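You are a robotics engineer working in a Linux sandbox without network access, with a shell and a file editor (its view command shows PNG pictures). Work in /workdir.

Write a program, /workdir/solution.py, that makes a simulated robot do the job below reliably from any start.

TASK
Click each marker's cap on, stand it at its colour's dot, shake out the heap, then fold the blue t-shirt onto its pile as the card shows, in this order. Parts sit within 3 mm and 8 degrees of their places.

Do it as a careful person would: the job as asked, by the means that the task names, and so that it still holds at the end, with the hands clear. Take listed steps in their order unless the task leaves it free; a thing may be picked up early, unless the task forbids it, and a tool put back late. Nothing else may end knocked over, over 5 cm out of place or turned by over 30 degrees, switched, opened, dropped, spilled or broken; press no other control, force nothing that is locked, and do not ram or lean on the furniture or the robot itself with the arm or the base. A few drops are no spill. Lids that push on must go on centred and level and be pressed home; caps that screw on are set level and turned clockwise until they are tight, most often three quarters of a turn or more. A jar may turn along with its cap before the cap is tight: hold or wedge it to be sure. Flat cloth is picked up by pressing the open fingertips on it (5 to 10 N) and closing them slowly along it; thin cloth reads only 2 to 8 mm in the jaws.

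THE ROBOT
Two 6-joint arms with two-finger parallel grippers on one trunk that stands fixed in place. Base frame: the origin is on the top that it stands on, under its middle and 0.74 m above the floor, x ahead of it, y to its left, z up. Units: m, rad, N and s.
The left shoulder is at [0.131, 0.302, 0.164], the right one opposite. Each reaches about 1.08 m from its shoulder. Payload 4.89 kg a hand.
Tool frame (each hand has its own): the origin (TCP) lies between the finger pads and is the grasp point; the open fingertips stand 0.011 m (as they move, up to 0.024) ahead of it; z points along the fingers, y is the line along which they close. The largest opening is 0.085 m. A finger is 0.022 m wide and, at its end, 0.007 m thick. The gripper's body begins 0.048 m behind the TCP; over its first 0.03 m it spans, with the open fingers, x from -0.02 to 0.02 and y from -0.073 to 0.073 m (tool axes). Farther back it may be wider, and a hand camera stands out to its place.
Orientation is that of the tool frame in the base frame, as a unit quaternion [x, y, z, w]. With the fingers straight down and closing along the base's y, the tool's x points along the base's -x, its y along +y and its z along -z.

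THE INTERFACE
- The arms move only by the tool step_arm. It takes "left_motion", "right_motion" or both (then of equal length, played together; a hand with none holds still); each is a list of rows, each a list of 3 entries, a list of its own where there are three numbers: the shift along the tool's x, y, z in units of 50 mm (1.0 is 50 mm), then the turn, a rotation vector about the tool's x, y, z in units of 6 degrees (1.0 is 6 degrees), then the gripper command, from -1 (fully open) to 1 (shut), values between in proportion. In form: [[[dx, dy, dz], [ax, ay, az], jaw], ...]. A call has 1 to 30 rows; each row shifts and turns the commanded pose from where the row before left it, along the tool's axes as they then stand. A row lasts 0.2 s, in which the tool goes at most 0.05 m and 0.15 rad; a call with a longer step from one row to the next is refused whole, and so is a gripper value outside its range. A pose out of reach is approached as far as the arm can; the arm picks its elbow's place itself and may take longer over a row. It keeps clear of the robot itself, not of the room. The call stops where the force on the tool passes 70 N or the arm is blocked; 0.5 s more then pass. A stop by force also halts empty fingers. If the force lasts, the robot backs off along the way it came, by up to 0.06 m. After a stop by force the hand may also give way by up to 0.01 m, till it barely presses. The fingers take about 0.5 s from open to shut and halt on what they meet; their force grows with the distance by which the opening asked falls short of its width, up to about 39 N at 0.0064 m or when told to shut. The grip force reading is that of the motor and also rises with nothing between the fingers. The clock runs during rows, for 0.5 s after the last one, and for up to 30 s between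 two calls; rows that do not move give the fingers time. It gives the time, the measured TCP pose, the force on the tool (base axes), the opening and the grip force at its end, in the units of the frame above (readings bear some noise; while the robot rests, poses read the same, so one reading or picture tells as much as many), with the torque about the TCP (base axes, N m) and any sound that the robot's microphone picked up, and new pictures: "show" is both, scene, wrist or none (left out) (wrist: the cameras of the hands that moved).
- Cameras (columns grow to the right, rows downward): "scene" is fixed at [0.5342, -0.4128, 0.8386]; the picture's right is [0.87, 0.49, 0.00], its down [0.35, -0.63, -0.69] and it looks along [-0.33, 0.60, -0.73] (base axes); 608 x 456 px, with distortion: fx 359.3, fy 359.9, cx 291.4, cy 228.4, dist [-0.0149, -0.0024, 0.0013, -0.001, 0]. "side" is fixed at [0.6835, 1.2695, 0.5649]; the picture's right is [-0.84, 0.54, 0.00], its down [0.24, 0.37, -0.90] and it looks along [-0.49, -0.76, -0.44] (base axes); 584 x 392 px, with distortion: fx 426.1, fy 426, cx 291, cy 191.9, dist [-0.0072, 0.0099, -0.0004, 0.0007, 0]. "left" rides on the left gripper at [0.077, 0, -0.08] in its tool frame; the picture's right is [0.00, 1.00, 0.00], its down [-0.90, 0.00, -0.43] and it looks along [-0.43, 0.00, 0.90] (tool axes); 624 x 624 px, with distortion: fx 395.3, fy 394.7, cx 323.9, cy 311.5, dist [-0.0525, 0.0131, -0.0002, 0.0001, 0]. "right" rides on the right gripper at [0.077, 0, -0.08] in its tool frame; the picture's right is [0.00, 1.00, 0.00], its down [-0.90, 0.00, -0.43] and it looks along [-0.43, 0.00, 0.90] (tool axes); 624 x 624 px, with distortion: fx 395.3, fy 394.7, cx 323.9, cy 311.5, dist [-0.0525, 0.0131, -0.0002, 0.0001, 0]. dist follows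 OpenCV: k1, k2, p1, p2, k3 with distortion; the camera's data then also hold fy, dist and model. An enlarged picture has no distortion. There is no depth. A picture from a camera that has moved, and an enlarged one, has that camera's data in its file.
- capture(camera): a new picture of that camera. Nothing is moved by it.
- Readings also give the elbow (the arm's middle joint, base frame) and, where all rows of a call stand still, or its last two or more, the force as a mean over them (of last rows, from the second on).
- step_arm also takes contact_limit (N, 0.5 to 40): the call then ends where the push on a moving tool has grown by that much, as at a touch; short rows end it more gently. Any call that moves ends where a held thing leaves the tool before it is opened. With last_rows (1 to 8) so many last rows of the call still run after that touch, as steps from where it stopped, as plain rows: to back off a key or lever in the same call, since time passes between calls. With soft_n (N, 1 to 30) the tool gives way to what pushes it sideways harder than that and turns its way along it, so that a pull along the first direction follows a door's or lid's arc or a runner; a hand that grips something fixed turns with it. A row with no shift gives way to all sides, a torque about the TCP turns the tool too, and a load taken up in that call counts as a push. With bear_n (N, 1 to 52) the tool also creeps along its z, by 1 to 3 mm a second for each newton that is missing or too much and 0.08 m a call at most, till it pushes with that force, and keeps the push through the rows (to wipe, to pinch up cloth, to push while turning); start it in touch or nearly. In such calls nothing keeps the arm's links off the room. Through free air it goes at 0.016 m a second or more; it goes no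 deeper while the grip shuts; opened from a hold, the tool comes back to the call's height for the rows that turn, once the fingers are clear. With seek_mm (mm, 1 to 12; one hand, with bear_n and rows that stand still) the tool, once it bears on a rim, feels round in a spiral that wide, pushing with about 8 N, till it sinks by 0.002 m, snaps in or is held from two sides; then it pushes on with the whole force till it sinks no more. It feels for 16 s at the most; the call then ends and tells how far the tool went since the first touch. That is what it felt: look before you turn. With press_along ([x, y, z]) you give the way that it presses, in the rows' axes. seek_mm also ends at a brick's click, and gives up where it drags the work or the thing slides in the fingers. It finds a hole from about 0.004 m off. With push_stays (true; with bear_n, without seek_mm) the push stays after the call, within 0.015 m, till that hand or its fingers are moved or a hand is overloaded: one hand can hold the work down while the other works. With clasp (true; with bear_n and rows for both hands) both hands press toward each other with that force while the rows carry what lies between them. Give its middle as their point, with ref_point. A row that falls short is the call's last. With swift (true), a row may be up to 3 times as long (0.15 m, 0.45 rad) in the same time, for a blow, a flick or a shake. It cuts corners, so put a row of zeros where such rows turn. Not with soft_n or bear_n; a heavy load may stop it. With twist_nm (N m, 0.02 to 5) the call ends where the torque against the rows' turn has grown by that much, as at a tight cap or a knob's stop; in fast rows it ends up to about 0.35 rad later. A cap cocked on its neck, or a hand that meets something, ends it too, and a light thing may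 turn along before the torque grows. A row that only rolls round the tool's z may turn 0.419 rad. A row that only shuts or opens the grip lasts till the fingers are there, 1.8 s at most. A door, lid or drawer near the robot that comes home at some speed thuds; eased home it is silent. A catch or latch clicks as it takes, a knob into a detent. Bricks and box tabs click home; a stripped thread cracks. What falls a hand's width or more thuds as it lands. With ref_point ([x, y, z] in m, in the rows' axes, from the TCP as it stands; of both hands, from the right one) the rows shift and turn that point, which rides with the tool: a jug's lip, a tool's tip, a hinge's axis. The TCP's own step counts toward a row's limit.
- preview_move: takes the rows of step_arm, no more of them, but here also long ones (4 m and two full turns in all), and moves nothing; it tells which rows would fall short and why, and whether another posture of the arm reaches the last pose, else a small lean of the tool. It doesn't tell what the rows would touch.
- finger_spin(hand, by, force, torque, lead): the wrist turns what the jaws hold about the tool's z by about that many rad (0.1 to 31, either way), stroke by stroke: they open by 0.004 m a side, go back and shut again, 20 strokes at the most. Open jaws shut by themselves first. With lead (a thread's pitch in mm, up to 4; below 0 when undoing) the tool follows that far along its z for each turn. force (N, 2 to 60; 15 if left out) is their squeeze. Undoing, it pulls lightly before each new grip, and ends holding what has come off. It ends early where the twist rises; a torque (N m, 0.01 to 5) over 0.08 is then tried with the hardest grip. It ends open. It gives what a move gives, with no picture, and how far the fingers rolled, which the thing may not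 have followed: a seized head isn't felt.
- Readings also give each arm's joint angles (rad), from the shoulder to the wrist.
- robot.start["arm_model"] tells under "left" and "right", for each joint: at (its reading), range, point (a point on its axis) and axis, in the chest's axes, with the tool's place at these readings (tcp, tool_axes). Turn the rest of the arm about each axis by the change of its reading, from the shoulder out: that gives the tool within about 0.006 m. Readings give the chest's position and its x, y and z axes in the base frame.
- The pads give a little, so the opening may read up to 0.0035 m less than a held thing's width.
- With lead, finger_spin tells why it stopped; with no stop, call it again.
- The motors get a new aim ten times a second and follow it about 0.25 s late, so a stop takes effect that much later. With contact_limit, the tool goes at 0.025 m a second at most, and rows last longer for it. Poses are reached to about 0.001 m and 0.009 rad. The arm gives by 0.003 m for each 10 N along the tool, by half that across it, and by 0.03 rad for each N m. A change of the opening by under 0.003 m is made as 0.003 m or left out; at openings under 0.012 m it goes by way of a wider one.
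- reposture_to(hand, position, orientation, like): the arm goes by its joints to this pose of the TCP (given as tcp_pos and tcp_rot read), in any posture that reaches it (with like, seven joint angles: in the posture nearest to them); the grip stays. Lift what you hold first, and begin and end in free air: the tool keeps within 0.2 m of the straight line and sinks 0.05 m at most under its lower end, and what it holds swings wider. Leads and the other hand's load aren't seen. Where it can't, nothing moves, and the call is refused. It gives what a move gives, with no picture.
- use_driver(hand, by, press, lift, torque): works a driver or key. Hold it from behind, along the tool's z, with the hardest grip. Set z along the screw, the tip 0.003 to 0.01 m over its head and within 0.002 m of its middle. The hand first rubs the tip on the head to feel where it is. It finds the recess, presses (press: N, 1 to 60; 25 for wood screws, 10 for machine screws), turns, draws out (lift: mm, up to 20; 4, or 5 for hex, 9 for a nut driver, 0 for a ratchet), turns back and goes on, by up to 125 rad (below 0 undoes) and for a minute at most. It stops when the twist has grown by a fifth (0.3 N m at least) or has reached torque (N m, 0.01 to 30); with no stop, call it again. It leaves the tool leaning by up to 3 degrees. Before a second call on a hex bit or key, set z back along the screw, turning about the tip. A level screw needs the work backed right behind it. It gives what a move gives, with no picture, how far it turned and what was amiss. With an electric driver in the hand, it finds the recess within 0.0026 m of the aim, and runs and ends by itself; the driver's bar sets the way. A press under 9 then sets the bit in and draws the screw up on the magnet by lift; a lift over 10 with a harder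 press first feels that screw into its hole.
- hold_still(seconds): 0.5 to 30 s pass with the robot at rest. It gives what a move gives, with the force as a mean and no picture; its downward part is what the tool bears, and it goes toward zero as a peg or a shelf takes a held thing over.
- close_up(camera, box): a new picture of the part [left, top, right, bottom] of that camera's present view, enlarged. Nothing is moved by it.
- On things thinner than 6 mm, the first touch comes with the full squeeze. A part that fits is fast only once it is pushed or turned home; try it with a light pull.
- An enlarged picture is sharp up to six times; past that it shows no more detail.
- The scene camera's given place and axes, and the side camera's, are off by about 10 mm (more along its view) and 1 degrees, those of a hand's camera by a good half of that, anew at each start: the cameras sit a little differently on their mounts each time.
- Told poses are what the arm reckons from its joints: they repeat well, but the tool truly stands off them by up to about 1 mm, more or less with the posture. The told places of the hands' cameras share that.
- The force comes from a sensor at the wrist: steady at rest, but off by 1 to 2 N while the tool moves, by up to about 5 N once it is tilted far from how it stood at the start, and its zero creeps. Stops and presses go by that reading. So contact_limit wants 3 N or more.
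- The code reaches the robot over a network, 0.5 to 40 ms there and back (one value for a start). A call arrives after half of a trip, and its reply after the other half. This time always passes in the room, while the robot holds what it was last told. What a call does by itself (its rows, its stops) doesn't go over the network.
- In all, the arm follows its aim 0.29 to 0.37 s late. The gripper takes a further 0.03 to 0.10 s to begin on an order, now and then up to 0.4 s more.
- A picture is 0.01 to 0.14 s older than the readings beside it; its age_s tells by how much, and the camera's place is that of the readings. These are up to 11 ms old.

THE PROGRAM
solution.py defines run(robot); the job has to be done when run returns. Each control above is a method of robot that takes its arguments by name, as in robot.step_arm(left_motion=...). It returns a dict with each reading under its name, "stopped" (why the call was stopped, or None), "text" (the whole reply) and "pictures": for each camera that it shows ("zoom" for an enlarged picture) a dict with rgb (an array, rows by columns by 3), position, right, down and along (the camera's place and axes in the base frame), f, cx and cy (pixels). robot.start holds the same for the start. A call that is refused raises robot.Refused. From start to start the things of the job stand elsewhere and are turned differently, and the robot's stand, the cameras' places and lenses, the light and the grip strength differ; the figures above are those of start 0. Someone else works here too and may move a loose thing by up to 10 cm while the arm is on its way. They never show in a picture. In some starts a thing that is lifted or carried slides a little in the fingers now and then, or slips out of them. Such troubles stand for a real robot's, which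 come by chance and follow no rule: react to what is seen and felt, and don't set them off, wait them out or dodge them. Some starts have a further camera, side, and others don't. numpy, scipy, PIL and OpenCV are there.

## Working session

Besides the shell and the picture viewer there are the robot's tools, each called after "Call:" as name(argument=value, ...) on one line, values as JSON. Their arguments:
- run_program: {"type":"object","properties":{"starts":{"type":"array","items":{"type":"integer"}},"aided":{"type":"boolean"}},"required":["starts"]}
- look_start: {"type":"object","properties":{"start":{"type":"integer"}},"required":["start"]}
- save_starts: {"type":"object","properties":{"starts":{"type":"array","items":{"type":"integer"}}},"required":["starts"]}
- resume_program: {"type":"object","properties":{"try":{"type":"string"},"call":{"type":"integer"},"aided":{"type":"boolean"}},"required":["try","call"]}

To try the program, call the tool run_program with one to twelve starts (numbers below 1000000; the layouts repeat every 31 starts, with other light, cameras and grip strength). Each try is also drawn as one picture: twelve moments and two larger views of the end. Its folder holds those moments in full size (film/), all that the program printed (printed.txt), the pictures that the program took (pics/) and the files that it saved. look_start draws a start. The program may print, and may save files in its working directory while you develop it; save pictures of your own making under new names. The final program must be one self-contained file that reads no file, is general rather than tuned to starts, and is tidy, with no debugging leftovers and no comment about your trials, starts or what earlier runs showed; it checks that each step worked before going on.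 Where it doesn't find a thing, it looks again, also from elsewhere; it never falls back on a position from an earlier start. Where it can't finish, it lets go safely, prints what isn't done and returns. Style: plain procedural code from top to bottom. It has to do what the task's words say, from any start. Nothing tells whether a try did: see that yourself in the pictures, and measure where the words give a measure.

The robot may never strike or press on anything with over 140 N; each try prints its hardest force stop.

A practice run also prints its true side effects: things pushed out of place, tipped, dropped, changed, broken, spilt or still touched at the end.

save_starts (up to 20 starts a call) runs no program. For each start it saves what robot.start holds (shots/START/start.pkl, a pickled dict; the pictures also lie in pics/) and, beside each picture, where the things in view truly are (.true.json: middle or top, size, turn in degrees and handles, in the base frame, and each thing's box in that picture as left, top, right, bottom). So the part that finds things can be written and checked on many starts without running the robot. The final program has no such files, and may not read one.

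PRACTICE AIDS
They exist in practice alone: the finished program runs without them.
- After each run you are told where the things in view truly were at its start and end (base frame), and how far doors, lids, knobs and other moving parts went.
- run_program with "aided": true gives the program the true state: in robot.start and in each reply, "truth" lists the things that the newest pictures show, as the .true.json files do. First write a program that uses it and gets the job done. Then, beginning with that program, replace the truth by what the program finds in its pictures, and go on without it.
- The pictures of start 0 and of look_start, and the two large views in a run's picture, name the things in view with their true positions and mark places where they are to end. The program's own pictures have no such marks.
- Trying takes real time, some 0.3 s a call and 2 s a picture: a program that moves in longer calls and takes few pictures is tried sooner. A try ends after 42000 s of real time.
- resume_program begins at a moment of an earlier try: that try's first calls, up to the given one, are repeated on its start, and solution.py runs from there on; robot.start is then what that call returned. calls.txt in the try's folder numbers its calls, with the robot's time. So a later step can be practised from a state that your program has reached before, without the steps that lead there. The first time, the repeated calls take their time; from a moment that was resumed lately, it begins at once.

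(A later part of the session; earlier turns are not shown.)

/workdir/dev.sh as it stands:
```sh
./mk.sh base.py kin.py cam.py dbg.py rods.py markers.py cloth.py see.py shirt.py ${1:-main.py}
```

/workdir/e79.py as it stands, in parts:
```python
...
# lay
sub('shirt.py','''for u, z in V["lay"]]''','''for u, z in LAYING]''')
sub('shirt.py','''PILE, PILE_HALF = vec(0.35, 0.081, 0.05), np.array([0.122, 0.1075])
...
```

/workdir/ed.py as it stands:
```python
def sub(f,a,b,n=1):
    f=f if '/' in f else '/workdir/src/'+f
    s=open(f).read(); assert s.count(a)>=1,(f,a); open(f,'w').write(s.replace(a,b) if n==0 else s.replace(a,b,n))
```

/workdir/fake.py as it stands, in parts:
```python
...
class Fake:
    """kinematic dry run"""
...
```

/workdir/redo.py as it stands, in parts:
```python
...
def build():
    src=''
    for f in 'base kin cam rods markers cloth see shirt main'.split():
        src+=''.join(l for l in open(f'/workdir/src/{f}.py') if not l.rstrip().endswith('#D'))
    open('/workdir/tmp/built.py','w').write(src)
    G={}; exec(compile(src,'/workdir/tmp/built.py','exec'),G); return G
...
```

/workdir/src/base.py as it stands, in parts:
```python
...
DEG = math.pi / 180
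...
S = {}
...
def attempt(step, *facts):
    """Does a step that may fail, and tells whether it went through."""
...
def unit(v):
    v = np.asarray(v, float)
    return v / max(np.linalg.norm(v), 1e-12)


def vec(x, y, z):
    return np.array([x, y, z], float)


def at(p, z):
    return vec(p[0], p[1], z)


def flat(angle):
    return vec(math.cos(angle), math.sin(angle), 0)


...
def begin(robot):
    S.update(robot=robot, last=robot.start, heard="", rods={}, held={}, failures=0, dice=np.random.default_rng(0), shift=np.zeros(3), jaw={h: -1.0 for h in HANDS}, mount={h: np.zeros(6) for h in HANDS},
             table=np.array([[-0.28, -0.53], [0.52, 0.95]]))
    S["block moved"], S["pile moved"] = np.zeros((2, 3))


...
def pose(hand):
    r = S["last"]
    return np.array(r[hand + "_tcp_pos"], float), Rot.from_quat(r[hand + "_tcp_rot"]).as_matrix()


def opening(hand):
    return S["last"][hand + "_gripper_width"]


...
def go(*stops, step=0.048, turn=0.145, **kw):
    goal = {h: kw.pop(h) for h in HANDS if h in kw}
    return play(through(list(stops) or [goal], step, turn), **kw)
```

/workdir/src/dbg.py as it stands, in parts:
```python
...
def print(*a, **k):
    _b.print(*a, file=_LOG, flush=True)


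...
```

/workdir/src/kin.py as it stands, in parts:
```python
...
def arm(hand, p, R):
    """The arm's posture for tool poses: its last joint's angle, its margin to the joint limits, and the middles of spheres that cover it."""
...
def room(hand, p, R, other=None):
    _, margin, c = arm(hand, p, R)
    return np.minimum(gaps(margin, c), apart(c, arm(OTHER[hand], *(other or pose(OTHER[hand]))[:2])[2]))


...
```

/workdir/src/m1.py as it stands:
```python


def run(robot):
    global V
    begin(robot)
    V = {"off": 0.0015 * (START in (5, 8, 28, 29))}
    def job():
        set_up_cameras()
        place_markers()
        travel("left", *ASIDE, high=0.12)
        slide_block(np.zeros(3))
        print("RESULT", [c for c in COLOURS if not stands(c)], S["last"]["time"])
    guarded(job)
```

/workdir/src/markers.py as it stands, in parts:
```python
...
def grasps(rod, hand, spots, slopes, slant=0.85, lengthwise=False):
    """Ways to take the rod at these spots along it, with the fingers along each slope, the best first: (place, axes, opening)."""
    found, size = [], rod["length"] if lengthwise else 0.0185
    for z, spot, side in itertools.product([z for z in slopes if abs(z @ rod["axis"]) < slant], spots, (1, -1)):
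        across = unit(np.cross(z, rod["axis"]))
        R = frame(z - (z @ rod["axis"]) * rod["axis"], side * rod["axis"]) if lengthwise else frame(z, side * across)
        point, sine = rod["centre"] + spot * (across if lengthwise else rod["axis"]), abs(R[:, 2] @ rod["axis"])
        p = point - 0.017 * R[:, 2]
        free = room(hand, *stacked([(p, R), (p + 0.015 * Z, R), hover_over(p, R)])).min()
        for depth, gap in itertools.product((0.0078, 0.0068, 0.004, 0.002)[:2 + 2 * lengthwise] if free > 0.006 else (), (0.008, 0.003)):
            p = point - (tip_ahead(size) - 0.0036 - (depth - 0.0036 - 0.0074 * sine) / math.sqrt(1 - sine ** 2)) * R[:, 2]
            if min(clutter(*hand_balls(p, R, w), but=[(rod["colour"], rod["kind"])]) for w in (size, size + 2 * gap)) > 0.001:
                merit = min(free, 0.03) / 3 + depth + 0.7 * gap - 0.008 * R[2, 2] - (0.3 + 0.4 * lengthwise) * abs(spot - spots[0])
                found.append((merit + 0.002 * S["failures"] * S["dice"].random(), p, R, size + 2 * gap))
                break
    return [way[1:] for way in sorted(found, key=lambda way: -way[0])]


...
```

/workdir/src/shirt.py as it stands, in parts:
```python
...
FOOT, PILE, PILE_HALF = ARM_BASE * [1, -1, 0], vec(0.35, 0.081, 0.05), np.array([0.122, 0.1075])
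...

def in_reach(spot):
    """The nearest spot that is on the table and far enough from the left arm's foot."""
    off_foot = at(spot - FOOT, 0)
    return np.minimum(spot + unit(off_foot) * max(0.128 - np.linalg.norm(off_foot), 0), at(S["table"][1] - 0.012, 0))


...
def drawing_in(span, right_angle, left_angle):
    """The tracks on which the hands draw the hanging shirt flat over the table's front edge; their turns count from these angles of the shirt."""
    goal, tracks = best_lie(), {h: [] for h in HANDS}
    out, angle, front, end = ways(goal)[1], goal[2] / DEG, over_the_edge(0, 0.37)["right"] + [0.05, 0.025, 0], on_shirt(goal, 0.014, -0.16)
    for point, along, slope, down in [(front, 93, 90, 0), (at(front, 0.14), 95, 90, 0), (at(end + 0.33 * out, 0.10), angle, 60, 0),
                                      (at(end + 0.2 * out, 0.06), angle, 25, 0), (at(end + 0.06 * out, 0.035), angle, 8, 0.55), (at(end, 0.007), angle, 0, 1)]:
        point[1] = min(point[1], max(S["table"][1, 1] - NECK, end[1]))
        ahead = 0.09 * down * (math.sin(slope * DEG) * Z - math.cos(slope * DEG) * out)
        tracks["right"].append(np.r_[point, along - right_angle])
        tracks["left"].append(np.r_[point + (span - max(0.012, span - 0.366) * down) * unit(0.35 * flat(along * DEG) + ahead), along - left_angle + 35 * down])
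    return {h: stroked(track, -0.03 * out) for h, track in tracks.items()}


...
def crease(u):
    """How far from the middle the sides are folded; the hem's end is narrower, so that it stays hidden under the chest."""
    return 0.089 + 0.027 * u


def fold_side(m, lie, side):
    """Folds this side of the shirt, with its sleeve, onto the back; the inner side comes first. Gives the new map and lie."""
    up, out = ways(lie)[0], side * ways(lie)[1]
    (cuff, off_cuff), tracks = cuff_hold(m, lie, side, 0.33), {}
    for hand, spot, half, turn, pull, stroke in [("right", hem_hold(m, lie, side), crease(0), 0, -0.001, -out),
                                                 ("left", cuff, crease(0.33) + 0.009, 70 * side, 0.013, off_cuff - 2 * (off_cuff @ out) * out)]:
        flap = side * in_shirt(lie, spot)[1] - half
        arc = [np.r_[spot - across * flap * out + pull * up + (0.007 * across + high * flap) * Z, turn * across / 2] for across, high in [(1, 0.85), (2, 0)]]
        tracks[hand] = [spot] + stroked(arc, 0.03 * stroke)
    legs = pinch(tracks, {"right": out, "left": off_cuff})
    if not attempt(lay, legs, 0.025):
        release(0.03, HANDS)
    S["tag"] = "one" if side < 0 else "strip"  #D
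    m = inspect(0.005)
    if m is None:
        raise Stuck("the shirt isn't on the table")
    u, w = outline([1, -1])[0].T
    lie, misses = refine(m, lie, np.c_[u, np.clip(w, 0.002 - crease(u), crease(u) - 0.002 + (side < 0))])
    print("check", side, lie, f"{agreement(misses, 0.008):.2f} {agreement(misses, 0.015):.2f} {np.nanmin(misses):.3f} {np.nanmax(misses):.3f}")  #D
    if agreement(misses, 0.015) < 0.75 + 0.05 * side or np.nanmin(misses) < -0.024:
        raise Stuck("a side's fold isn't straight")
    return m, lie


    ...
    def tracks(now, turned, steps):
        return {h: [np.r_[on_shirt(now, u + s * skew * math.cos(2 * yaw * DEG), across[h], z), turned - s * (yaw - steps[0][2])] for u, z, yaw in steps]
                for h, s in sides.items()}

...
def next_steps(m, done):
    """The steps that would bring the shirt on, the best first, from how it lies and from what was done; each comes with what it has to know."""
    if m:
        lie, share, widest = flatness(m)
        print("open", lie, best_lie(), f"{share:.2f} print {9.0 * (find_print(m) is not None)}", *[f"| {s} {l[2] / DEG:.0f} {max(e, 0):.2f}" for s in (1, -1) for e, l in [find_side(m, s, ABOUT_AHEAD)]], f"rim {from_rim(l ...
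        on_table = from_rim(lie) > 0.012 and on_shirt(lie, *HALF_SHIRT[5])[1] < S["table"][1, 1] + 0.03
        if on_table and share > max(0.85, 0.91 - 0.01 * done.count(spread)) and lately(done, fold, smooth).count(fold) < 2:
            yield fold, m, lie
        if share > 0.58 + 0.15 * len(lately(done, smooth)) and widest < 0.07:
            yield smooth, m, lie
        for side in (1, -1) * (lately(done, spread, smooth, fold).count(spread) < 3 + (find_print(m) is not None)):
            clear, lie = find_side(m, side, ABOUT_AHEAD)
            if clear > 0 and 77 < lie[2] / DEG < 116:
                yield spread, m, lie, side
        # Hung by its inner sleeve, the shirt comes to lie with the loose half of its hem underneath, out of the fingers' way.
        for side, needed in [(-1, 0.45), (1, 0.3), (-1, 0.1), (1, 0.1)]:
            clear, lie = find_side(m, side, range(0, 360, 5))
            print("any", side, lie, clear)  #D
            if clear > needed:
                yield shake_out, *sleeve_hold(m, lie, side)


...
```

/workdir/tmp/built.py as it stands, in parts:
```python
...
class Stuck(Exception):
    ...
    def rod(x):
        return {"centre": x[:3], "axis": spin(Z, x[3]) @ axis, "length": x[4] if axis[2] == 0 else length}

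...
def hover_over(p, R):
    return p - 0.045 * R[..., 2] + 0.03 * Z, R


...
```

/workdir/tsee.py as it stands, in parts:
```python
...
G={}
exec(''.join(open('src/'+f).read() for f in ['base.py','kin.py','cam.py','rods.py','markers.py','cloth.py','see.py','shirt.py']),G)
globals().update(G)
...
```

```bash
cd /workdir && cat > e100.py <<'EOF'
from ed import sub
sub('shirt.py','''def in_reach(spot):
    """The nearest spot that is on the table and far enough from the left arm's foot."""
    off_foot = at(spot - FOOT, 0)
    return np.minimum(spot + unit(off_foot) * max(0.128 - np.linalg.norm(off_foot), 0), at(S["table"][1] - 0.012, 0))
''','''def off_foot(point, far):
    """The nearest point that is at least so far from the left arm's foot."""
    away = at(point - FOOT, 0)
    return point + unit(away) * max(far - np.linalg.norm(away), 0)


def in_reach(spot):
    """The nearest spot on the table that the fingers can get to."""
    return np.minimum(off_foot(spot, 0.128), at(S["table"][1] - 0.012, 0))
''')
sub('shirt.py','''        tracks["left"].append(np.r_[point + (span - max(0.012, span - 0.366) * down) * unit(0.35 * flat(along * DEG) + ahead), along - left_angle + 35 * down])
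''','''        left = point + (span - max(0.012, span - 0.366) * down) * unit(0.35 * flat(along * DEG) + ahead)
        tracks["left"].append(np.r_[off_foot(left, 0.145), along - left_angle + 35 * down])
''')
sub('shirt.py','share > 0.58 + 0.15 *','share > 0.5 + 0.19 *')
sub('shirt.py','crease(0.33) + 0.009','crease(0.33) + 0.0105')
EOF
python e100.py
cat >> fake.py <<'EOF'
    def preview_move(s,**kw):
        return dict(text='all rows reach',stopped=None)
EOF
cat > t100.py <<'EOF'
from redo import *
np.set_printoptions(precision=3,suppress=True,linewidth=200)
G=build(); S=G['S']; f=Fake(0,G); G['begin'](f)
for sh in [(0,0),(0,0.1),(0.05,0.05),(0,-0.1),(0,-0.05)]:
    G['place_room'](G['DOTS']+[*sh,0])
    for span in (0.30,0.33,0.358,0.373,0.392):
        t=G['drawing_in'](span,93,93)['left']
        print(sh,span,[round(float(np.linalg.norm((p[:3]-G['FOOT'])[:2])),3) for p in t[3:]])
EOF
python t100.py; python redo.py 084_start262
```

```text
(0, 0) 0.3 [0.317, 0.192, 0.148, 0.146, 0.146]
(0, 0) 0.33 [0.33, 0.214, 0.176, 0.175, 0.175]
(0, 0) 0.358 [0.345, 0.236, 0.202, 0.203, 0.203]
(0, 0) 0.373 [0.353, 0.249, 0.217, 0.218, 0.218]
(0, 0) 0.392 [0.364, 0.258, 0.222, 0.222, 0.222]
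(0, 0.1) 0.3 [0.379, 0.244, 0.198, 0.194, 0.194]
(0, 0.1) 0.33 [0.396, 0.268, 0.226, 0.223, 0.223]
(0, 0.1) 0.358 [0.414, 0.291, 0.252, 0.25, 0.25]
(0, 0.1) 0.373 [0.424, 0.303, 0.266, 0.265, 0.265]
(0, 0.1) 0.392 [0.437, 0.313, 0.27, 0.27, 0.27]
(0.05, 0.05) 0.3 [0.378, 0.219, 0.152, 0.14, 0.14]
(0.05, 0.05) 0.33 [0.391, 0.237, 0.175, 0.166, 0.166]
(0.05, 0.05) 0.358 [0.405, 0.256, 0.198, 0.191, 0.191]
(0.05, 0.05) 0.373 [0.413, 0.266, 0.211, 0.205, 0.205]
(0.05, 0.05) 0.392 [0.424, 0.274, 0.215, 0.209, 0.209]
(0, -0.1) 0.3 [0.3, 0.148, 0.145, 0.141, 0.141]
(0, -0.1) 0.33 [0.309, 0.166, 0.145, 0.145, 0.145]
(0, -0.1) 0.358 [0.321, 0.186, 0.152, 0.154, 0.154]
(0, -0.1) 0.373 [0.328, 0.198, 0.167, 0.168, 0.168]
(0, -0.1) 0.392 [0.337, 0.206, 0.171, 0.173, 0.173]
(0, -0.05) 0.3 [0.307, 0.169, 0.145, 0.142, 0.142]
(0, -0.05) 0.33 [0.319, 0.19, 0.156, 0.155, 0.155]
(0, -0.05) 0.358 [0.332, 0.211, 0.182, 0.183, 0.183]
(0, -0.05) 0.373 [0.339, 0.223, 0.197, 0.198, 0.198]
(0, -0.05) 0.392 [0.35, 0.232, 0.202, 0.203, 0.203]
shift [-0.  -0.1  0. ] best [0.345 0.27  1.745]
== 300 [  0.23    0.256 102.219] share 0.00 widest 0.206 shoulder y 0.717
   spread [ 0.205  0.267 98.201] [1] ok
   shake_out [0.415 0.908 0.   ] [] ok
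== 318 [ 0.288  0.222 89.207] share 0.57 widest 0.051 shoulder y 0.657
   smooth [ 0.288  0.222 89.207] [] ok
   spread [ 0.307  0.21  93.848] [1] ok
   spread [ 0.265  0.211 85.772] [-1] ok
== 325 [ 0.288  0.22  89.067] share 0.58 widest 0.051 shoulder y 0.655
   smooth [ 0.288  0.22  89.067] [] ok
   spread [ 0.308  0.209 94.02 ] [1] ok
   spread [ 0.265  0.208 85.682] [-1] ok
== 333 [ 0.285  0.222 89.02 ] share 0.54 widest 0.053 shoulder y 0.657
   smooth [ 0.285  0.222 89.02 ] [] ok
   spread [ 0.307  0.209 93.904] [1] ok
   spread [ 0.264  0.21  85.489] [-1] ok
== 365 [ 0.174  0.35  85.799] share 0.48 widest 0.128 shoulder y 0.776
== 402 [  0.278   0.246 120.792] share 0.00 widest 0.225 shoulder y 0.7
   shake_out [ 0.99  -0.133  0.   ] [] ok
== 436 [ 0.183  0.233 86.266] share 0.62 widest 0.244 shoulder y 0.66
   spread [ 0.179  0.233 85.988] [1] ok
   spread [ 0.17   0.233 83.414] [-1] STUCK the shirt's corner isn't where it should be ['spread', 'hem_hold', 'corner_at'] ('right', array([0.155, 0.251, 0.077]))
   shake_out [-0.44   0.896  0.   ] [] ok
== 443 [ 0.183  0.232 86.177] share 0.60 widest 0.244 shoulder y 0.659
   spread [ 0.18   0.232 85.961] [1] ok
   spread [ 0.171  0.232 83.401] [-1] STUCK the shirt's corner isn't where it should be ['spread', 'hem_hold', 'corner_at'] ('right', array([0.155, 0.251, 0.077]))
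   shake_out [-0.44   0.897  0.   ] [] ok
== 450 [ 0.182  0.233 86.   ] share 0.62 widest 0.244 shoulder y 0.659
   spread [ 0.179  0.232 85.935] [1] ok
   spread [ 0.171  0.233 83.719] [-1] STUCK the shirt's corner isn't where it should be ['spread', 'hem_hold', 'corner_at'] ('right', array([0.155, 0.251, 0.077]))
   shake_out [0.598 0.8   0.   ] [] ok
== 481 [ 0.221  0.287 90.355] share 0.43 widest 0.171 shoulder y 0.726
   spread [  0.277   0.17  107.105] [1] ok
== 488 [  0.263   0.18  104.804] share 0.35 widest 0.263 shoulder y 0.642
   spread [  0.278   0.171 107.383] [1] ok
== 521 [  0.258   0.259 121.943] share 0.00 widest 0.249 shoulder y 0.711
   spread [  0.215   0.384 110.504] [1] ok
   shake_out [ 0.748 -0.661  0.   ] [] ok
== 537 [  0.378   0.317 109.675] share 0.58 widest 0.085 shoulder y 0.781
   shake_out [-0.988  0.144  0.   ] [] ok
   shake_out [-0.988  0.144  0.   ] [] ok
== 569 [ 0.182  0.212 94.344] share 0.43 widest 0.272 shoulder y 0.66
   spread [ 0.133  0.216 88.319] [1] ok
   shake_out [0.564 0.824 0.   ] [] ok
   shake_out [0.564 0.824 0.   ] [] ok
== 576 [ 0.184  0.212 94.711] share 0.43 widest 0.271 shoulder y 0.661
   spread [ 0.132  0.217 87.935] [1] ok
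   shake_out [0.57 0.82 0.  ] [] ok
   shake_out [0.57 0.82 0.  ] [] ok
== 608 [ 0.17   0.26  96.684] share 0.50 widest 0.228 shoulder y 0.713
   spread [ 0.171  0.257 96.223] [1] ok
   shake_out [0.446 0.894 0.   ] [] ok
   shake_out [0.446 0.894 0.   ] [] ok
== 625 [ 0.32   0.259 97.983] share 0.00 widest 0.024 shoulder y 0.713
   spread [ 0.314  0.258 95.428] [1] ok
   shake_out [0.458 0.887 0.   ] [] ok
   shake_out [0.458 0.887 0.   ] [] ok
== 642 [  0.313   0.255 100.453] share 0.74 widest 0.039 shoulder y 0.714
   smooth [  0.313   0.255 100.453] [] ok
   spread [  0.317   0.251 101.32 ] [1] ok
   shake_out [0.365 0.93  0.   ] [] ok
== 662 [  0.308   0.253 101.32 ] share 0.82 widest 0.053 shoulder y 0.712
   smooth [  0.308   0.253 101.32 ] [] ok
   spread [  0.305   0.255 100.959] [1] ok
   shake_out [0.371 0.927 0.   ] [] ok
== 681 [  0.305   0.253 101.458] share 0.80 widest 0.055 shoulder y 0.712
   smooth [  0.305   0.253 101.458] [] ok
   spread [  0.301   0.257 100.743] [1] ok
   shake_out [0.374 0.926 0.   ] [] ok
== 698 [ 0.302  0.24  94.275] share 0.00 widest 0.058 shoulder y 0.688
   spread [ 0.308  0.236 95.391] [1] ok
   spread [ 0.267  0.224 89.014] [-1] ok
   shake_out [0.459 0.887 0.   ] [] ok
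== 705 [ 0.3    0.241 94.029] share 0.00 widest 0.057 shoulder y 0.688
   spread [ 0.309  0.235 95.705] [1] ok
   spread [ 0.267  0.225 89.148] [-1] ok
   shake_out [-0.527  0.848  0.   ] [] ok
```

```bash
cd /workdir && cat src/cloth.py; cat t90.py
```

```text
FILM = set()  #D
LAYER = 0.0008
LEANS = np.array([(heading, tilt) for heading in range(0, 360, 20) for tilt in (-30, -15, 0, 15, 30, 45, 58)], float)


def fingers_at(point, R, width=0.0):
    """The tool's place at which the lowest edge of the fingertips is at the point."""
    return np.array(point, float) - R[..., 2] * tip_ahead(width) + R[..., 0] * 0.011 * np.clip(R[..., 2:, 0] / 0.25, -1, 1)


def tip_of(hand):
    p, R = pose(hand)
    return p - fingers_at(np.zeros(3), R, opening(hand))


def lean_of(hand):
    R = pose(hand)[1]
    return np.array([math.atan2(-R[0, 1], R[1, 1]) / DEG + 180, math.asin(R[2, 0]) / DEG])


def options(hand, point, leans, sway):
    """The poses with these leans that bring the fingertips to the point and leave the arm room."""
    R = sway @ Rot.from_euler("ZY", leans * [1, -1], degrees=True).as_matrix() @ tool()
    p = fingers_at(point, R)
    roll, margin, spheres = arm(hand, p, R)
    table = {"p": p, "R": R, "roll": roll, "spheres": spheres, "free": gaps(margin, spheres), "lean": leans}
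    return {key: column[table["free"] > 0.003] for key, column in table.items()}


def cramp(gap):
    return (np.maximum(0.03 - gap, 0) / 0.012) ** 4


def plan(given, closing=None, slant=0.0, spacing=0.09):
    """Legs of tool poses that take each hand's fingertips along its track, with room for both arms. A track's points are (x, y, z)
    or (x, y, z, degrees by which the hand has turned). The hands go on from where they are; or, given the ways in which their fingers
    should close at the second point, they begin at the first."""
    tracks = {h: np.array([np.r_[point, 0][:4] for point in [tip_of(h)] * (closing is None) + list(t)]) for h, t in given.items()}
    lengths = np.max([np.linalg.norm(np.diff(t, axis=0) * [1, 1, 1, 0.002], axis=1) for t in tracks.values()], axis=0)
    marks = np.r_[0, np.cumsum(np.maximum(np.ceil(lengths / spacing), 1))].astype(int)
    points = {h: np.transpose([np.interp(np.arange(marks[-1] + 1), marks, column) for column in t.T]) for h, t in tracks.items()}
    stages, total = [], 0
    for k in range(marks[-1] + 1):
        stage, cost = {}, {}
        for hand in HANDS:
            if hand not in tracks or (k == 0 and closing is None):
                p, R = pose(hand)
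                roll, _, spheres = arm(hand, p[None], R[None])
                stage[hand] = {"p": p[None], "R": R[None], "roll": roll, "spheres": spheres, "free": np.ones(1), "lean": lean_of(hand)[None], "turned": 0}
            else:
                first = lean_of(hand)[0] if closing is None else math.atan2(closing[hand][1], closing[hand][0]) / DEG + 90
                sway = spin(np.cross(Z, closing[hand]), slant) if closing and k <= marks[1] else np.eye(3)
                stage[hand] = options(hand, points[hand][k, :3], LEANS + [first + points[hand][k, 3], 0], sway) | {"turned": points[hand][k, 3]}
            if not len(stage[hand]["p"]):
                raise Stuck("an arm can't reach the shirt")
            cost[hand] = cramp(stage[hand]["free"]) + 0.3 * (stage[hand]["lean"][:, 1] / 30) ** 2
            if hand in tracks and k > 0:
                cost[hand] = cost[hand] + 8 * np.sin((stage[hand]["lean"][:, 0] - first - points[hand][k, 3]) * DEG) ** 2
            if k == marks[1] and hand in (closing or ()):
                cost[hand] = cost[hand] + 2 * (stage[hand]["lean"][:, 1] / 30) ** 2 + 20 * np.cross(stage[hand]["R"][:, :, 1], closing[hand])[:, 2] ** 2
        gap = np.array([apart(spheres, stage["right"]["spheres"]) for spheres in stage["left"]["spheres"]])
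        here = cost["left"][:, None] + cost["right"] + cramp(gap) + 1e6 * (gap < 0.003) * (k > 0 or closing is not None)
        for hand in HANDS * (k > 0):
            now, before = stage[hand], stages[-1][hand]
            change = np.abs((now["lean"] - before["lean"][:, None] - [now["turned"] - before["turned"], 0] + 180) % 360 - 180) / [20, 15]
            jump = (change.max(-1) > 1.6) | (np.abs(now["roll"] - before["roll"][:, None]) > 2)
            ways = total[:, None, :] + (2 * (change ** 2).sum(-1) + 1e6 * jump)[:, :, None]
            now["from"], total = ways.argmin(0).T, ways.min(0).T
        total = total + here
        stages.append(stage)
    i, j = np.unravel_index(total.argmin(), total.shape)
    poses = []
    for stage in stages[::-1]:
        poses.insert(0, {h: (stage[h]["p"][n], stage[h]["R"][n]) for h, n in zip(HANDS, (i, j))})
        if "from" in stage["left"]:
            j = stage["right"]["from"][i, j]
            i = stage["left"]["from"][j, i]
    between = [arm(h, *stacked([q for a, b in zip(poses, poses[1:]) for q in line(a[h], b[h], 3)]))[2] for h in HANDS]
    if spacing > 0.04 and (total.min() >= 1e6 or apart(*between).min() < 0.003):
        return plan(given, closing, slant, 0.03)
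    if total.min() >= 1e6:
        raise Stuck("the arms have no room for a move with the shirt")
    S["plan cost"] = total.min()  #D
    return [[{h: stop[h] for h in tracks} for stop in poses[a:b]] for a, b in zip(np.r_[0, marks[:-1] + 1], marks + 1)][closing is None:]


def follow(legs, step=0.048, **kw):
    """Plays planned legs with the shirt in hand."""
    reply = go(*sum(legs, []), step=step, **kw)
    if any(opening(h) < LAYER for h in legs[0][0]):
        raise Stuck("the shirt slipped out of the fingers")
    return reply


def stroked(track, stroke):
    """The track with two more points: to stroke the edge flat once it is let go, and to rise from it."""
    end = np.r_[track[-1], 0][:4]
    return list(track) + [end + np.r_[stroke, 0], end + np.r_[stroke + 0.07 * Z, 0]]


def lay(legs, step, width=0.028):
    """Carries the shirt along all but the last two legs, opens the fingers and goes on along those."""
    *carry, stroke, rise = legs
    follow(carry, step)
    film("over", FILM)  #D
    FILM and truth("over")  #D
    opened = {h: (0.7 * p + 0.3 * stroke[-1][h][0], R, width) for h, (p, R) in carry[-1][-1].items()}
    go(opened | {"rows": 3}, stroke[-1] | {"step": 0.012}, *rise)


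def press(poses, width, push):
    """Lowers the open fingertips to these poses and presses them on the cloth."""
    go(*({h: (p + 0.011 / R[2, 2] * R[:, 2] + above * Z, R, width) for h, (p, R) in poses.items()} | {"step": step} for above, step in [(0.016, 0.035), (0, 0.009)]))
    unloaded, short = {h: force(h) for h in poses}, list(poses)
    for _ in range(3):
        go({h: pose(h) for h in short} | {"rows": 3}, bear_n=push)
        print("press", *[f"{h[0]} {(unloaded[h] - force(h)) @ pose(h)[1][:, 2]:.1f} {tip_of(h)[2]:.4f}" for h in short])  #D
        short = [h for h in short if (unloaded[h] - force(h)) @ pose(h)[1][:, 2] < 0.55 * push]
        if not short:
            break


def slide(moves):
    """Presses on the cloth and draws it along the table; each hand has its spot, its shift and the way along which its fingers stand."""
    tracks = {h: [spot + 0.07 * Z, spot, spot + shift, spot + shift + 0.05 * Z] for h, (spot, shift, _) in moves.items()}
    hover, down, _, rise = plan(tracks, {h: way for h, (_, _, way) in moves.items()})
    approach({h: (p, R, 0.02) for h, (p, R) in hover[0].items()})
    press(down[-1], 0.02, 7)
    go({h: (pose(h)[0] + shift, pose(h)[1]) for h, (_, shift, _) in moves.items()}, step=0.006, bear_n=7)
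    say("slide " + " ".join(f"{h[0]}{lean_of(h).round()} {moves[h][1][:2]}" for h in moves))  #D
    go({h: (pose(h)[0] + 0.015 * Z, pose(h)[1]) for h in moves}, *rise)


def gather(poses, width):
    """Presses the fingertips on the cloth and closes them along it."""
    press(poses, width, 10)
    go(*({h: (*pose(h), gap) for h in poses} for gap in np.r_[np.linspace(width, 0.015, 4)[1:], 0, 0]), bear_n=10)


def sweep_up(poses, width, closing):
    """Pins a thick edge with the inner fingers while the outer ones skim along and sweep it up; for that the hands lean more as they close."""
    def closed_to(gap, above=0.0):
        lean, stop = min(0.0098 / (gap + 0.007), 0.27), {}
        for hand, (p, R) in poses.items():
            out = closing[hand]
            tips = p - fingers_at(np.zeros(3), R) - (width - gap) / 2 * out + (above + (gap / 2 + 0.007) * lean) * Z
            R = spin(np.cross(Z, out), lean + R[2, 1] * np.sign(R[:, 1] @ out)) @ R
            stop[hand] = fingers_at(tips, R, gap), R, gap * (gap > 0.01)
        return stop

    go(closed_to(width, 0.025), closed_to(width) | {"step": 0.009})
    say("on")  #D
    film("on", FILM & set(closing))  #D
    go(*map(closed_to, np.r_[np.linspace(width, 0.015, 8)[1:], 0.007, 0.007]), bear_n=10)
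    film("took", FILM & set(closing))  #D


def pinch(tracks, closing, width=0.028, slant=0.0, layers=2):
    """Pinches so many layers at the cloth's edge, at the first point of each hand's track, and farther in if it gets too few.
    The fingers close along the given ways out of the cloth. Gives the legs that are planned from there on."""
    hover, down, *legs = plan({h: [t[0] + 0.07 * Z] + t for h, t in tracks.items()}, closing, slant)
    approach({h: (p, R, width) for h, (p, R) in hover[0].items()})
    for farther in (0, 0.004, 0.009):
        poses = {h: (down[-1][h][0] - farther * out, down[-1][h][1]) for h, out in closing.items()}
        if farther:
            release(0.02, closing)
        if layers > 2:
            sweep_up(poses, width, closing)
        else:
            gather(poses, width + farther)
        say("pinch " + " ".join(f"{h[0]}{lean_of(h).round()}" for h in tracks) + f" cost {S['plan cost']:.0f}")  #D
        closing = {h: out for h, out in closing.items() if opening(h) < (0.65 * layers + 0.4) * LAYER}
        if not closing:
            return legs
    raise Stuck("the fingers didn't get hold of the shirt")


def release(width, hands):
    go({h: (*pose(h), width) for h in hands} | {"rows": 3}, {h: (pose(h)[0] + 0.05 * (tip_of(h)[2] < 0.12) * Z, pose(h)[1]) for h in hands} | {"step": 0.026})


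def shake(hands, size, n):
    now = {h: pose(h) for h in hands}
    follow([[{h: (p - Z * down, R) for h, (p, R) in now.items()} for down in [size, 0] * n + [0, 0]]], step=0.14, swift=True)
from redo import *
np.set_printoptions(precision=3,suppress=True,linewidth=200)
r=Run('084_start270'); G=r.G; S=G['S']; r.fake.thick=0.003
def stop(*a): raise Done
def press(poses,*a):
    for h,(p,R) in poses.items():
        roll,margin,c=G['arm'](h,p,R); print(h,p,R[:,2],R[:,0],'gaps',G['gaps'](margin,c)); 
        if h=='left': print(c[[0,2,3,10,11,12,13,17,22,23,26,27,28,29,34]])
    raise Done
G['press']=press
for k in (435,514,559):
    m=r.map(k); lie=G['flatness'](m)[0]
    try: G['fold_side'](m,lie,-1)
    except Done: pass
```

```bash
cd /workdir && cat > e101.py <<'EOF'
from ed import sub
sub('markers.py','''        for depth, gap in itertools.product((0.0078, 0.0068, 0.004, 0.002)[:2 + 2 * lengthwise] if free > 0.006 else (), (0.008, 0.003)):
''','''        if free < 0.006 or spot * (R[:, 2] @ rod["axis"]) < 0.012 - rod["length"] / 2:
            continue
        for depth, gap in itertools.product((0.0078, 0.0068, 0.004, 0.002)[:2 + 2 * lengthwise], (0.008, 0.003)):
''')
EOF
python e101.py; cat -n src/markers.py | sed -n 333,503p
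```

```text
   333	    print("mouth near")  #D
   334	    return side
   335	
   336	
   337	def feel_for_hole(way, push, wide):
   338	    call("step_arm", right_motion=[[[0, 0, 0], [0, 0, 0], 1.0]] * 3, bear_n=push, seek_mm=wide, press_along=(pose("right")[1].T @ way).tolist())
   339	
   340	
   341	def push_together():
   342	    """Puts the held cap over the held marker's tip and pushes till it clicks. False if the tip meets the cap's closed end."""
   343	    way, a, (p, R) = meeting(S["held"]["right"], S["held"]["left"])
   344	
   345	    def short():
   346	        return (pose("right")[0] - p - pose("left")[0] + a[0]) @ way
   347	
   348	    travel("left", *a, high=0.085)
   349	    p = p + V.get("off", 0) * unit(np.cross(way, S["dice"].normal(size=3)))  #D
   350	    travel("right", p + 0.048 * way, R, high=0.085)
   351	    S["heard"], before = "", 1
   352	    for limit in (30, 40, 50, 50):
   353	        go(right=(pose("right")[0] - (short() + 0.004) * way, R), step=0.004, contact_limit=4)
   354	        print("short by", round(short(), 4), force("right") @ way)  #D
   355	        for step in np.linspace(0.002, 0.004, 10):
   356	            if "snap" not in S["heard"] and abs(short()) < 0.009 and force("right") @ way < limit:
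   357	                go(right=(pose("right")[0] - step * way, R))
   358	        check_hold(*HANDS)
   359	        print("heard", S["heard"], round(force("right") @ way), round(short(), 4))  #D
   360	        if "snap" in S["heard"]:
   361	            return True
   362	        if abs(short()) > max(before - 0.003, 0.009):
   363	            break
   364	        before = short()
   365	        feel_for_hole(-way, 8, 3)
   366	        print("felt", round(short(), 4), (pose("right")[0] - p - short() * way) * 1000, S["last"]["time"])  #D
   367	    say("no click")  #D
   368	    go({"right": (pose("right")[0] + 0.02 * way, R), "step": 0.006}, {"right": (p + 0.06 * way, R), "step": 0.012})
   369	    step_aside("right")
   370	    return False
   371	
   372	
   373	def cap_grasps(colour):
   374	    cap = S["rods"][colour, "cap"]
   375	    return grasps(cap, "right", (0, 0.006, -0.006), SLOPES, 0.4) * cap["level"]
   376	
   377	
   378	def click_cap(colour):
   379	    """Takes the cap in the right hand and the marker in the left, clicks them together and lays the marker back."""
   380	    step_aside("right")
   381	    for_cap, cap, marker = cap_grasps(colour), S["rods"].pop((colour, "cap")), S["rods"][colour, "marker"]
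   382	    for_marker = grasps(marker, "left", (-0.018,), SLOPES[:19], 0.3) * marker["level"]
   383	    S["rods"][colour, "cap"] = cap
   384	    for rod, ways in [(cap, for_cap), (marker, for_marker)]:
   385	        if not ways:
   386	            return move_into_the_open(rod)
   387	    pick("right", cap, *for_cap[0])
   388	    S["held"]["right"]["axis"] *= mouth_side(S["held"]["right"])
   389	    step_aside("right")
   390	    pick("left", marker, *for_marker[0])
   391	    if not push_together():
   392	        S["held"]["right"]["axis"] *= -1
   393	        if not push_together():
   394	            raise Stuck(f"the {colour} cap doesn't click on")
   395	    held = S["held"]["left"]
   396	    S["held"] = {"left": dict(held, kind="capped", length=LENGTHS["capped"], centre=held["centre"] + 0.021 * held["axis"])}
   397	    grip("right", 0.035)
   398	    p, R = pose("right")
   399	    go(right=(p - 0.04 * R[:, 2], R))
   400	    step_aside("right")
   401	    lay_down("left")
   402	
   403	
   404	def stands(colour):
   405	    """Whether a picture shows the marker, with its cap, upright in its hole."""
   406	    for heading, tilt in [(180, 50), (160, 60), (200, 45)]:
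   407	        views = []
   408	        if attempt(add_view, views, at(hole_of(colour), 0.10), 0.26, heading, tilt):
   409	            share = tinted(sample(views[0], hole_of(colour) + np.linspace(0.005, 0.105, 40)[:, None] * Z), colour).mean()
   410	            print("stands", colour, share, *[(t["centre"], t.get("tilt")) for t in views[0].get("truth") or [] if t["name"] in (colour + " marker", "marker block")], hole_of(colour))  #D
   411	            if share > 0.75:
   412	                return True
   413	    return False
   414	
   415	
   416	def stand(colour):
   417	    """Takes the capped marker aslant, turns it upright and lowers it into the hole at its dot."""
   418	    travel("left", *ASIDE, high=0.12)
   419	    clear_the_shoulder()
   420	    rod, hole, front, best = S["rods"][colour, "capped"], hole_of(colour), np.cross(along_block(), Z), (0.005,)
   421	    slopes = [unit(-Z - math.tan(tilt * DEG) * rod["axis"]) for tilt in (10, 20, 30)]
   422	    for rank, way in enumerate(grasps(rod, "right", (0.015, 0.0), slopes) * rod["level"]):
   423	        for roll in range(0, 360, 15):
   424	            q, Q = holding(in_tool(rod, *way[:2]), standing_rod(colour)["centre"], Z, roll)
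   425	            poses = stacked([(q, Q), (q + 0.06 * Z, Q), (q + 0.07 * Z + 0.13 * front, Q), (q + 0.05 * front, Q)])
   426	            free = min(room("right", *poses).min(), 3 * clutter(*hand_balls(*poses, 0.028)).min(), 0.03)
   427	            best = max(best, (free - 0.02 * (1 + unit(at(Q[:, 2], 0)) @ front) - 0.0003 * rank, way, roll), key=lambda b: b[0])
   428	    if len(best) == 1:
   429	        return move_into_the_open(rod)
   430	    print("stand", colour, best[0], best[2])  #D
   431	    pick("right", rod, *best[1])
   432	    p, R = holding(S["held"]["right"], hole + rod["length"] / 2 * Z, Z, best[2])
   433	    travel("right", at(pose("right")[0], 0.17), pose("right")[1])
   434	    travel("right", p + 0.04 * Z + 0.13 * front, R)
   435	    v = snap("right")
   436	    keep("carry", [v])  #D
   437	    moves = [np.linalg.norm(on_level(v, pixel, BLOCK_TOP) - S["dots"][c]) for c, pixel in find_dots(v).items()]
   438	    print("dots", np.array(moves))  #D
   439	    if moves and np.median(moves) > 0.0045 + 0.001 * S["failures"]:
   440	        raise Stuck("the marker block has been moved")
   441	    go({"right": (p + 0.025 * Z, R)}, {"right": (p + 0.012 * Z, R), "step": 0.01})
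   442	    for limit, wide in [(4, 0), (7, 0), (5, 3), (5, 6)]:
   443	        if wide:
   444	            feel_for_hole(-Z, 5, wide)
   445	        go(right=(at(pose("right")[0], p[2] - 0.045), R), step=0.004, contact_limit=limit)
   446	        check_hold("right")
   447	        print("sunk", p - pose("right")[0], force("right"))  #D
   448	        if pose("right")[0][2] < p[2] - 0.024:
   449	            break
   450	    else:
   451	        go({"right": (at(pose("right")[0], p[2] + 0.04), R), "step": 0.01}, {"right": (p + 0.04 * Z + 0.13 * front, R)})
   452	        raise Stuck(f"the {colour} marker doesn't go into its hole")
   453	    grip("right", 0.028)
   454	    del S["held"]["right"]
   455	    q = pose("right")[0] - 0.04 * unit(at(R[:, 2], 0))
   456	    go({"right": (q, R), "step": 0.015}, {"right": (at(q + 0.05 * front, 0.17), R)})
   457	    S["rods"][colour, "standing"] = standing_rod(colour)
   458	    if wide:
   459	        find_block()
   460	    if not stands(colour):
   461	        del S["rods"][colour, "standing"]
   462	        raise Stuck(f"the {colour} marker doesn't stand in its hole")
   463	
   464	
   465	def put_rods_down():
   466	    """Lays down whatever the hands still hold, and looks anew where everything is."""
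   467	    for _ in range(4):
   468	        for hand in ("right", "left"):
   469	            if hand not in S["held"] or opening(hand) < 0.01:
   470	                S["held"].pop(hand, None)
   471	                attempt(grip, hand, max(0.035, opening(hand)))
   472	            attempt(step_aside, hand)
   473	        if all([attempt(lay_down, hand) for hand in list(S["held"])]):
   474	            survey()
   475	            return find_block()
   476	    raise Stuck("a cap or marker can't be put down")
   477	
   478	
   479	def loose_markers():
   480	    return [colour for colour in COLOURS if (colour, "standing") not in S["rods"]]
   481	
   482	
   483	def place_markers():
   484	    """Caps all markers, then stands them up. A colour with which that fails waits till the others have had their turn."""
   485	    failures = dict.fromkeys(COLOURS, 0)
   486	    for _ in range(60):
   487	        if not loose_markers() or max(failures.values()) > 11 or S["held"]:
   488	            return
   489	        if not all(map(known, COLOURS)):
   490	            survey()
   491	        failures = {c: count + 3 * (not known(c)) for c, count in failures.items()}
   492	        bare = [c for c in loose_markers() if (c, "capped") not in S["rods"]]
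   493	        if bare:
   494	            order = sorted(filter(known, bare), key=lambda c: (not cap_grasps(c), -S["rods"][c, "cap"]["centre"][0]))
   495	        else:
   496	            order = sorted(loose_markers(), key=lambda c: -S["dots"][c][1])
   497	        if order:
   498	            colour = min(order, key=lambda c: failures[c] // 3)
   499	            S["failures"] = failures[colour]
   500	            if not attempt(click_cap if bare else stand, colour):
   501	                attempt(put_rods_down)
   502	            failures[colour] = (failures[colour] + 1) * ((colour, "capped" if bare else "standing") not in S["rods"])
```

```bash
cd /workdir && cat runs/084_start273/printed.txt | head -40; sed -n 185,245p runs/084_start273/calls.txt | cut -c1-220; cat src/q2.py; ls runs | grep -E "start(25|56|87|118|149|180|211|242|273)$"
```

```text
Setback: a cap or marker isn't in the fingers.
Setback: the fingers met something on their way down.
Setback: the fingers met something on their way down.
Setback: the fingers met something on their way down.
Setback: an arm fell short of its goal.
Setback: an arm fell short of its goal.
Setback: an arm fell short of its goal.
Setback: an arm fell short of its goal.
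Setback: an arm fell short of its goal.
Setback: an arm fell short of its goal.
Setback: an arm fell short of its goal.
Setback: an arm fell short of its goal.
Setback: an arm fell short of its goal.
Setback: a cap or marker can't be put down.
Setback: an arm fell short of its goal.
Not done: the red marker doesn't stand capped at its dot.
Not done: the yellow marker doesn't stand capped at its dot.
Not done: the green marker doesn't stand capped at its dot.
Not done: the purple marker doesn't stand capped at its dot.
Not done: the blue t-shirt isn't folded onto its pile.
Setback: an arm fell short of its goal.
Setback: an arm fell short of its goal.
Setback: an arm fell short of its goal.
185 343.1 s step_arm
186 350.1 s step_arm
187 350.1 s capture
188 351.4 s step_arm
189 352.9 s step_arm
190 354.0 s step_arm
191 354.8 s step_arm
192 359.5 s step_arm
193 360.4 s step_arm
194 362.3 s step_arm
195 364.4 s step_arm
196 366.5 s step_arm
197 366.5 s capture
198 368.4 s step_arm
199 368.4 s capture
200 370.6 s step_arm
201 370.6 s capture
202 374.3 s step_arm
203 374.3 s capture
204 378.5 s step_arm
205 378.5 s capture
206 380.6 s step_arm
207 380.6 s capture
208 383.7 s step_arm
209 389.4 s step_arm
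210 389.4 s capture
211 390.7 s step_arm
212 392.3 s step_arm
213 393.4 s step_arm
214 394.3 s step_arm
215 397.6 s step_arm
216 398.4 s step_arm
217 400.3 s step_arm
218 402.4 s step_arm
219 404.4 s step_arm
220 404.4 s capture
221 406.3 s step_arm
222 406.3 s capture
223 408.4 s step_arm
224 408.4 s capture
225 411.6 s step_arm
226 411.6 s capture
227 416.2 s step_arm
228 416.2 s capture
229 418.3 s step_arm
230 418.3 s capture
231 421.2 s step_arm
232 427.8 s step_arm
233 427.8 s capture
234 429.1 s step_arm
235 431.0 s step_arm
236 432.7 s step_arm
237 433.8 s step_arm
238 434.6 s step_arm
239 435.5 s step_arm
240 437.4 s step_arm
241 438.4 s step_arm
242 439.3 s step_arm
243 440.2 s step_arm
244 441.0 s step_arm
245 442.2 s step_arm


def run(robot):
    begin(robot)
    print(robot.start["text"])
    S["shift"] = vec(0, -0.1, 0)
    S["table"] = np.array([[-0.33, -0.63], [0.52, 0.80]]) + S["shift"][:2]
    S["jaw"]["right"] = 1.0
    p, R = pose("right")
    print(p, R, room("right", p, R), arm("right", p, R)[:2])
    for name, d in [("up", 0.015 * Z), ("back", -0.03 * R[:, 2]), ("x", 0.02 * X), ("y", 0.02 * Y), ("far up", 0.1 * Z), ("far back", -0.15 * R[:, 2])]:
        r = robot.preview_move(right_motion=[[(R.T @ d / 0.05).tolist(), [0, 0, 0], 1.0]])
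        print(name, r["text"][:600])
    try:
        go({"right": (p + 0.015 * Z, R), "step": 0.008}, {"right": hover_over(p, R)})
    except Stuck as e:
        print(e)
    print(S["last"]["text"])
    p, R = pose("right")
    print(p, room("right", p, R))
    for name, d in [("up", 0.015 * Z), ("back", -0.03 * R[:, 2]), ("x", 0.02 * X), ("y", 0.02 * Y), ("down", -0.008 * Z), ("far up", 0.1 * Z), ("far back", -0.15 * R[:, 2])]:
        r = robot.preview_move(right_motion=[[(R.T @ d / 0.05).tolist(), [0, 0, 0], 1.0]])
        print(name, r["text"][:600])
    robot.capture(camera="scene")
    robot.capture(camera="side")
008_start25
014_start56
069_start25
070_start25
071_start25
072_start25
073_start25
084_start273
085_start273
```

```bash
cd /workdir && cat > src/q3.py <<'EOF'


def run(robot):
    begin(robot)
    S["shift"] = vec(0, -0.1, 0)
    S["table"] = np.array([[-0.33, -0.63], [0.52, 0.80]]) + S["shift"][:2]
    S["jaw"]["right"] = 1.0
    p, R = pose("right")
    print(p, R, room("right", p, R), arm("right", p, R)[:2])
    try:
        go({"right": (p + 0.015 * Z, R), "step": 0.008}, {"right": hover_over(p, R)})
    except Stuck as e:
        print(e)
    print(S["last"]["text"][:300])
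    for k in range(4):
        print(pose("right")[0], room("right", *pose("right")), opening("right"))
        if attempt(step_aside, "right"):
            break
        print(S["last"]["text"][:300])
    print(pose("right")[0])
EOF
./dev.sh m1.py; python drym.py 25 21 8 9 5 2>&1 | grep -E "^!!|pick|Setback|Not done|drag" | grep -vE "pick (left|right) .* (marker|capped) " | cut -c1-200; ./dev.sh q3.py
```

```text
!! start 25
pick right green cap moved [0. 0. 0.] z [-0.129 -0.224 -0.966] x [-0.183 -0.952  0.245] 0.0345 16.1
pick right red cap moved [0. 0. 0.] z [ 0.  0. -1.] x [0.532 0.846 0.   ] 0.0345 61.4
pick right yellow cap moved [0. 0. 0.] z [-0.259  0.    -0.966] x [ 0.966  0.002 -0.259] 0.0345 115.7
drag ('purple', 'cap') 0.02556835401792129 [-0.542 -0.542 -0.643] [-0.707  0.707  0.   ] [ 0.059 -0.038 -0.   ]
[dragged] t=173.5 wall=9 | l [0.36, 0.58, 0.09] F[0.0, 0.0, 0.0] w0.0328 | r [0.215, -0.366, 0.043] F[0.0, 0.0, 0.0] w0.0188
pick right purple cap moved [0. 0. 0.] z [-0.383  0.321 -0.866] x [ 0.753 -0.434 -0.494] 0.0345 194.2
pick right purple cap moved [0. 0. 0.] z [-0.129  0.224 -0.966] x [ 0.697 -0.672 -0.249] 0.0345 223.6
!! time 369.0 14
!! start 21
pick right green cap moved [0. 0. 0.] z [-0.198 -0.166 -0.966] x [-0.215 -0.954  0.208] 0.0345 16.5
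pick right red cap moved [0. 0. 0.] z [ 0.045 -0.255 -0.966] x [ 0.187 -0.948  0.259] 0.0345 62.2
pick right yellow cap moved [0. 0. 0.] z [-0.259  0.    -0.966] x [-0.751 -0.629  0.201] 0.0345 105.9
pick right purple cap moved [0. 0. 0.] z [ 0.354 -0.612 -0.707] x [ 0.822 -0.157  0.547] 0.0345 151.0
pick right purple cap moved [0. 0. 0.] z [-0.129  0.224 -0.966] x [-0.697  0.672  0.249] 0.0345 171.8
!! time 312.6 11
!! start 8
pick right green cap moved [0. 0. 0.] z [ 0.  0. -1.] x [-0.418  0.909  0.   ] 0.0345 17.7
pick right red cap moved [0. 0. 0.] z [ 0.  0. -1.] x [-0.464  0.886  0.   ] 0.0345 61.4
pick right yellow cap moved [0. 0. 0.] z [-0.243  0.089 -0.966] x [ 0.966 -0.063 -0.249] 0.0345 106.1
pick right purple cap moved [0. 0. 0.] z [-0.642  0.019 -0.766] x [-0.766  0.023  0.643] 0.058 152.2
pick right purple cap moved [0. 0. 0.] z [ 0.  0. -1.] x [ 0.707 -0.707  0.   ] 0.0345 171.3
!! call 173 (19 rows) close {('right', 'gaps'): (-0.053, 12)} {'right': [0.13, 0.13, 0.03]}
!! call 174 (1 rows) close {('right', 'gaps'): (-0.046, 0)} {'right': [0.13, 0.13, 0.03]}
!! call 175 (2 rows) close {('right', 'gaps'): (-0.045, 0)} {'right': [0.13, 0.09, 0.09]}
!! time 346.9 12
!! start 9
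pick right green cap moved [0. 0. 0.] z [ 0.  0. -1.] x [-0.228  0.974  0.   ] 0.0345 17.7
pick right red cap moved [0. 0. 0.] z [ 0.  0. -1.] x [ 0.684 -0.73   0.   ] 0.0345 69.6
pick right purple cap moved [0. 0. 0.] z [-0.243 -0.089 -0.966] x [-0.762 -0.599  0.247] 0.0345 113.1
pick right yellow cap moved [0. 0. 0.] z [ 0.087 -0.492 -0.866] x [-0.049 -0.87   0.49 ] 0.0345 159.0
pick right yellow cap moved [0. 0. 0.] z [-0.259  0.    -0.966] x [ 0.966  0.    -0.259] 0.0345 179.7
!! call 173 (19 rows) close {('right', 'gaps'): (-0.053, 12)} {'right': [0.13, 0.13, 0.03]}
!! call 174 (1 rows) close {('right', 'gaps'): (-0.046, 0)} {'right': [0.13, 0.13, 0.03]}
!! call 175 (2 rows) close {('right', 'gaps'): (-0.045, 0)} {'right': [0.13, 0.09, 0.09]}
!! time 351.1 12
!! start 5
pick right red cap moved [0. 0. 0.] z [ 0.  0. -1.] x [ 0.336 -0.942  0.   ] 0.0345 18.9
pick right green cap moved [0. 0. 0.] z [ 0.  0. -1.] x [-0.996 -0.095  0.   ] 0.0345 68.0
pick right yellow cap moved [0. 0. 0.] z [-0.045  0.255 -0.966] x [ 0.354 -0.9   -0.254] 0.0345 110.5
pick right purple cap moved [0. 0. 0.] z [ 0.042 -0.421 -0.906] x [-0.09   0.902 -0.423] 0.058 158.8
pick right purple cap moved [0. 0. 0.] z [-0.243 -0.089 -0.966] x [-0.97   0.022  0.242] 0.0345 175.1
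!! time 316.3 13
```

Call:
resume_program(try="084_start273", call=236)

```text
start 273: the program ran to its end; ended at 441 s after 4 calls; force stops 0; side effects: marker purple cap is still touched; picture: runs/086_start273/film.png
truly, at the start (base frame, m): red marker middle [0.34, -0.221, 0.017], turned 104.0 degrees; yellow marker middle [0.45, -0.221, 0.017], turned 104.0 degrees; green marker middle [0.285, -0.221, 0.017], turned 104.0 degrees; purple marker middle [0.395, -0.221, 0.017], turned 104.0 degrees; red marker cap middle [0.175, -0.143, 0.019], turned -168.0 degrees; yellow marker cap middle [0.111, -0.16, 0.019], turned 159.0 degrees; green marker cap middle [0.244, -0.24, 0.019], turned -137.0 degrees; purple marker cap middle [0.155, -0.34, 0.009], turned -123.0 degrees; blue t-shirt middle [0.058, 0.838, -0.005], its own corners (two of the hem, then the upper outer ends) [[0.047, 0.758, -0.038], [0.035, 0.835, -0.039], [0.157, 0.846, -0.039], [-0.02, 0.783, -0.037]], the middle of its top edge [0.117, 0.925, -0.038], 18% lying open; folded blue t-shirt middle [0.35, -0.019, 0.04], turned 91.0 degrees; folded blue t-shirt middle [0.342, -0.024, 0.019], turned 89.0 degrees; class board middle [0.285, -0.102, 0.011], turned 90.0 degrees; marker block middle [0.127, 0.008, 0.029], turned 90.0 degrees
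truly, at the end (base frame, m): red marker middle [0.347, -0.223, 0.018], turned -18.0 degrees; yellow marker middle [0.449, -0.224, 0.018], turned -106.0 degrees; green marker middle [0.292, -0.224, 0.018], turned -90.0 degrees; purple marker middle [0.395, -0.221, 0.017], turned 103.0 degrees; red marker cap middle [0.347, -0.168, 0.018], turned 180.0 degrees; yellow marker cap middle [0.449, -0.169, 0.018], turned 1.0 degrees; green marker cap middle [0.292, -0.169, 0.019], turned 180.0 degrees; purple marker cap middle [0.383, -0.399, 0.085], turned 0.0 degrees; blue t-shirt middle [0.058, 0.838, -0.005], its own corners (two of the hem, then the upper outer ends) [[0.047, 0.758, -0.038], [0.035, 0.835, -0.039], [0.157, 0.846, -0.039], [-0.02, 0.783, -0.037]], the middle of its top edge [0.117, 0.925, -0.038], 18% lying open; class board middle [0.285, -0.102, 0.011], turned 90.0 degrees; folded blue t-shirt middle [0.342, -0.024, 0.019], turned 89.0 degrees; folded blue t-shirt middle [0.35, -0.019, 0.04], turned 91.0 degrees
```

```bash
cd /workdir && cat runs/086_start273/printed.txt | cut -c1-250
```

```text
(no output)
```

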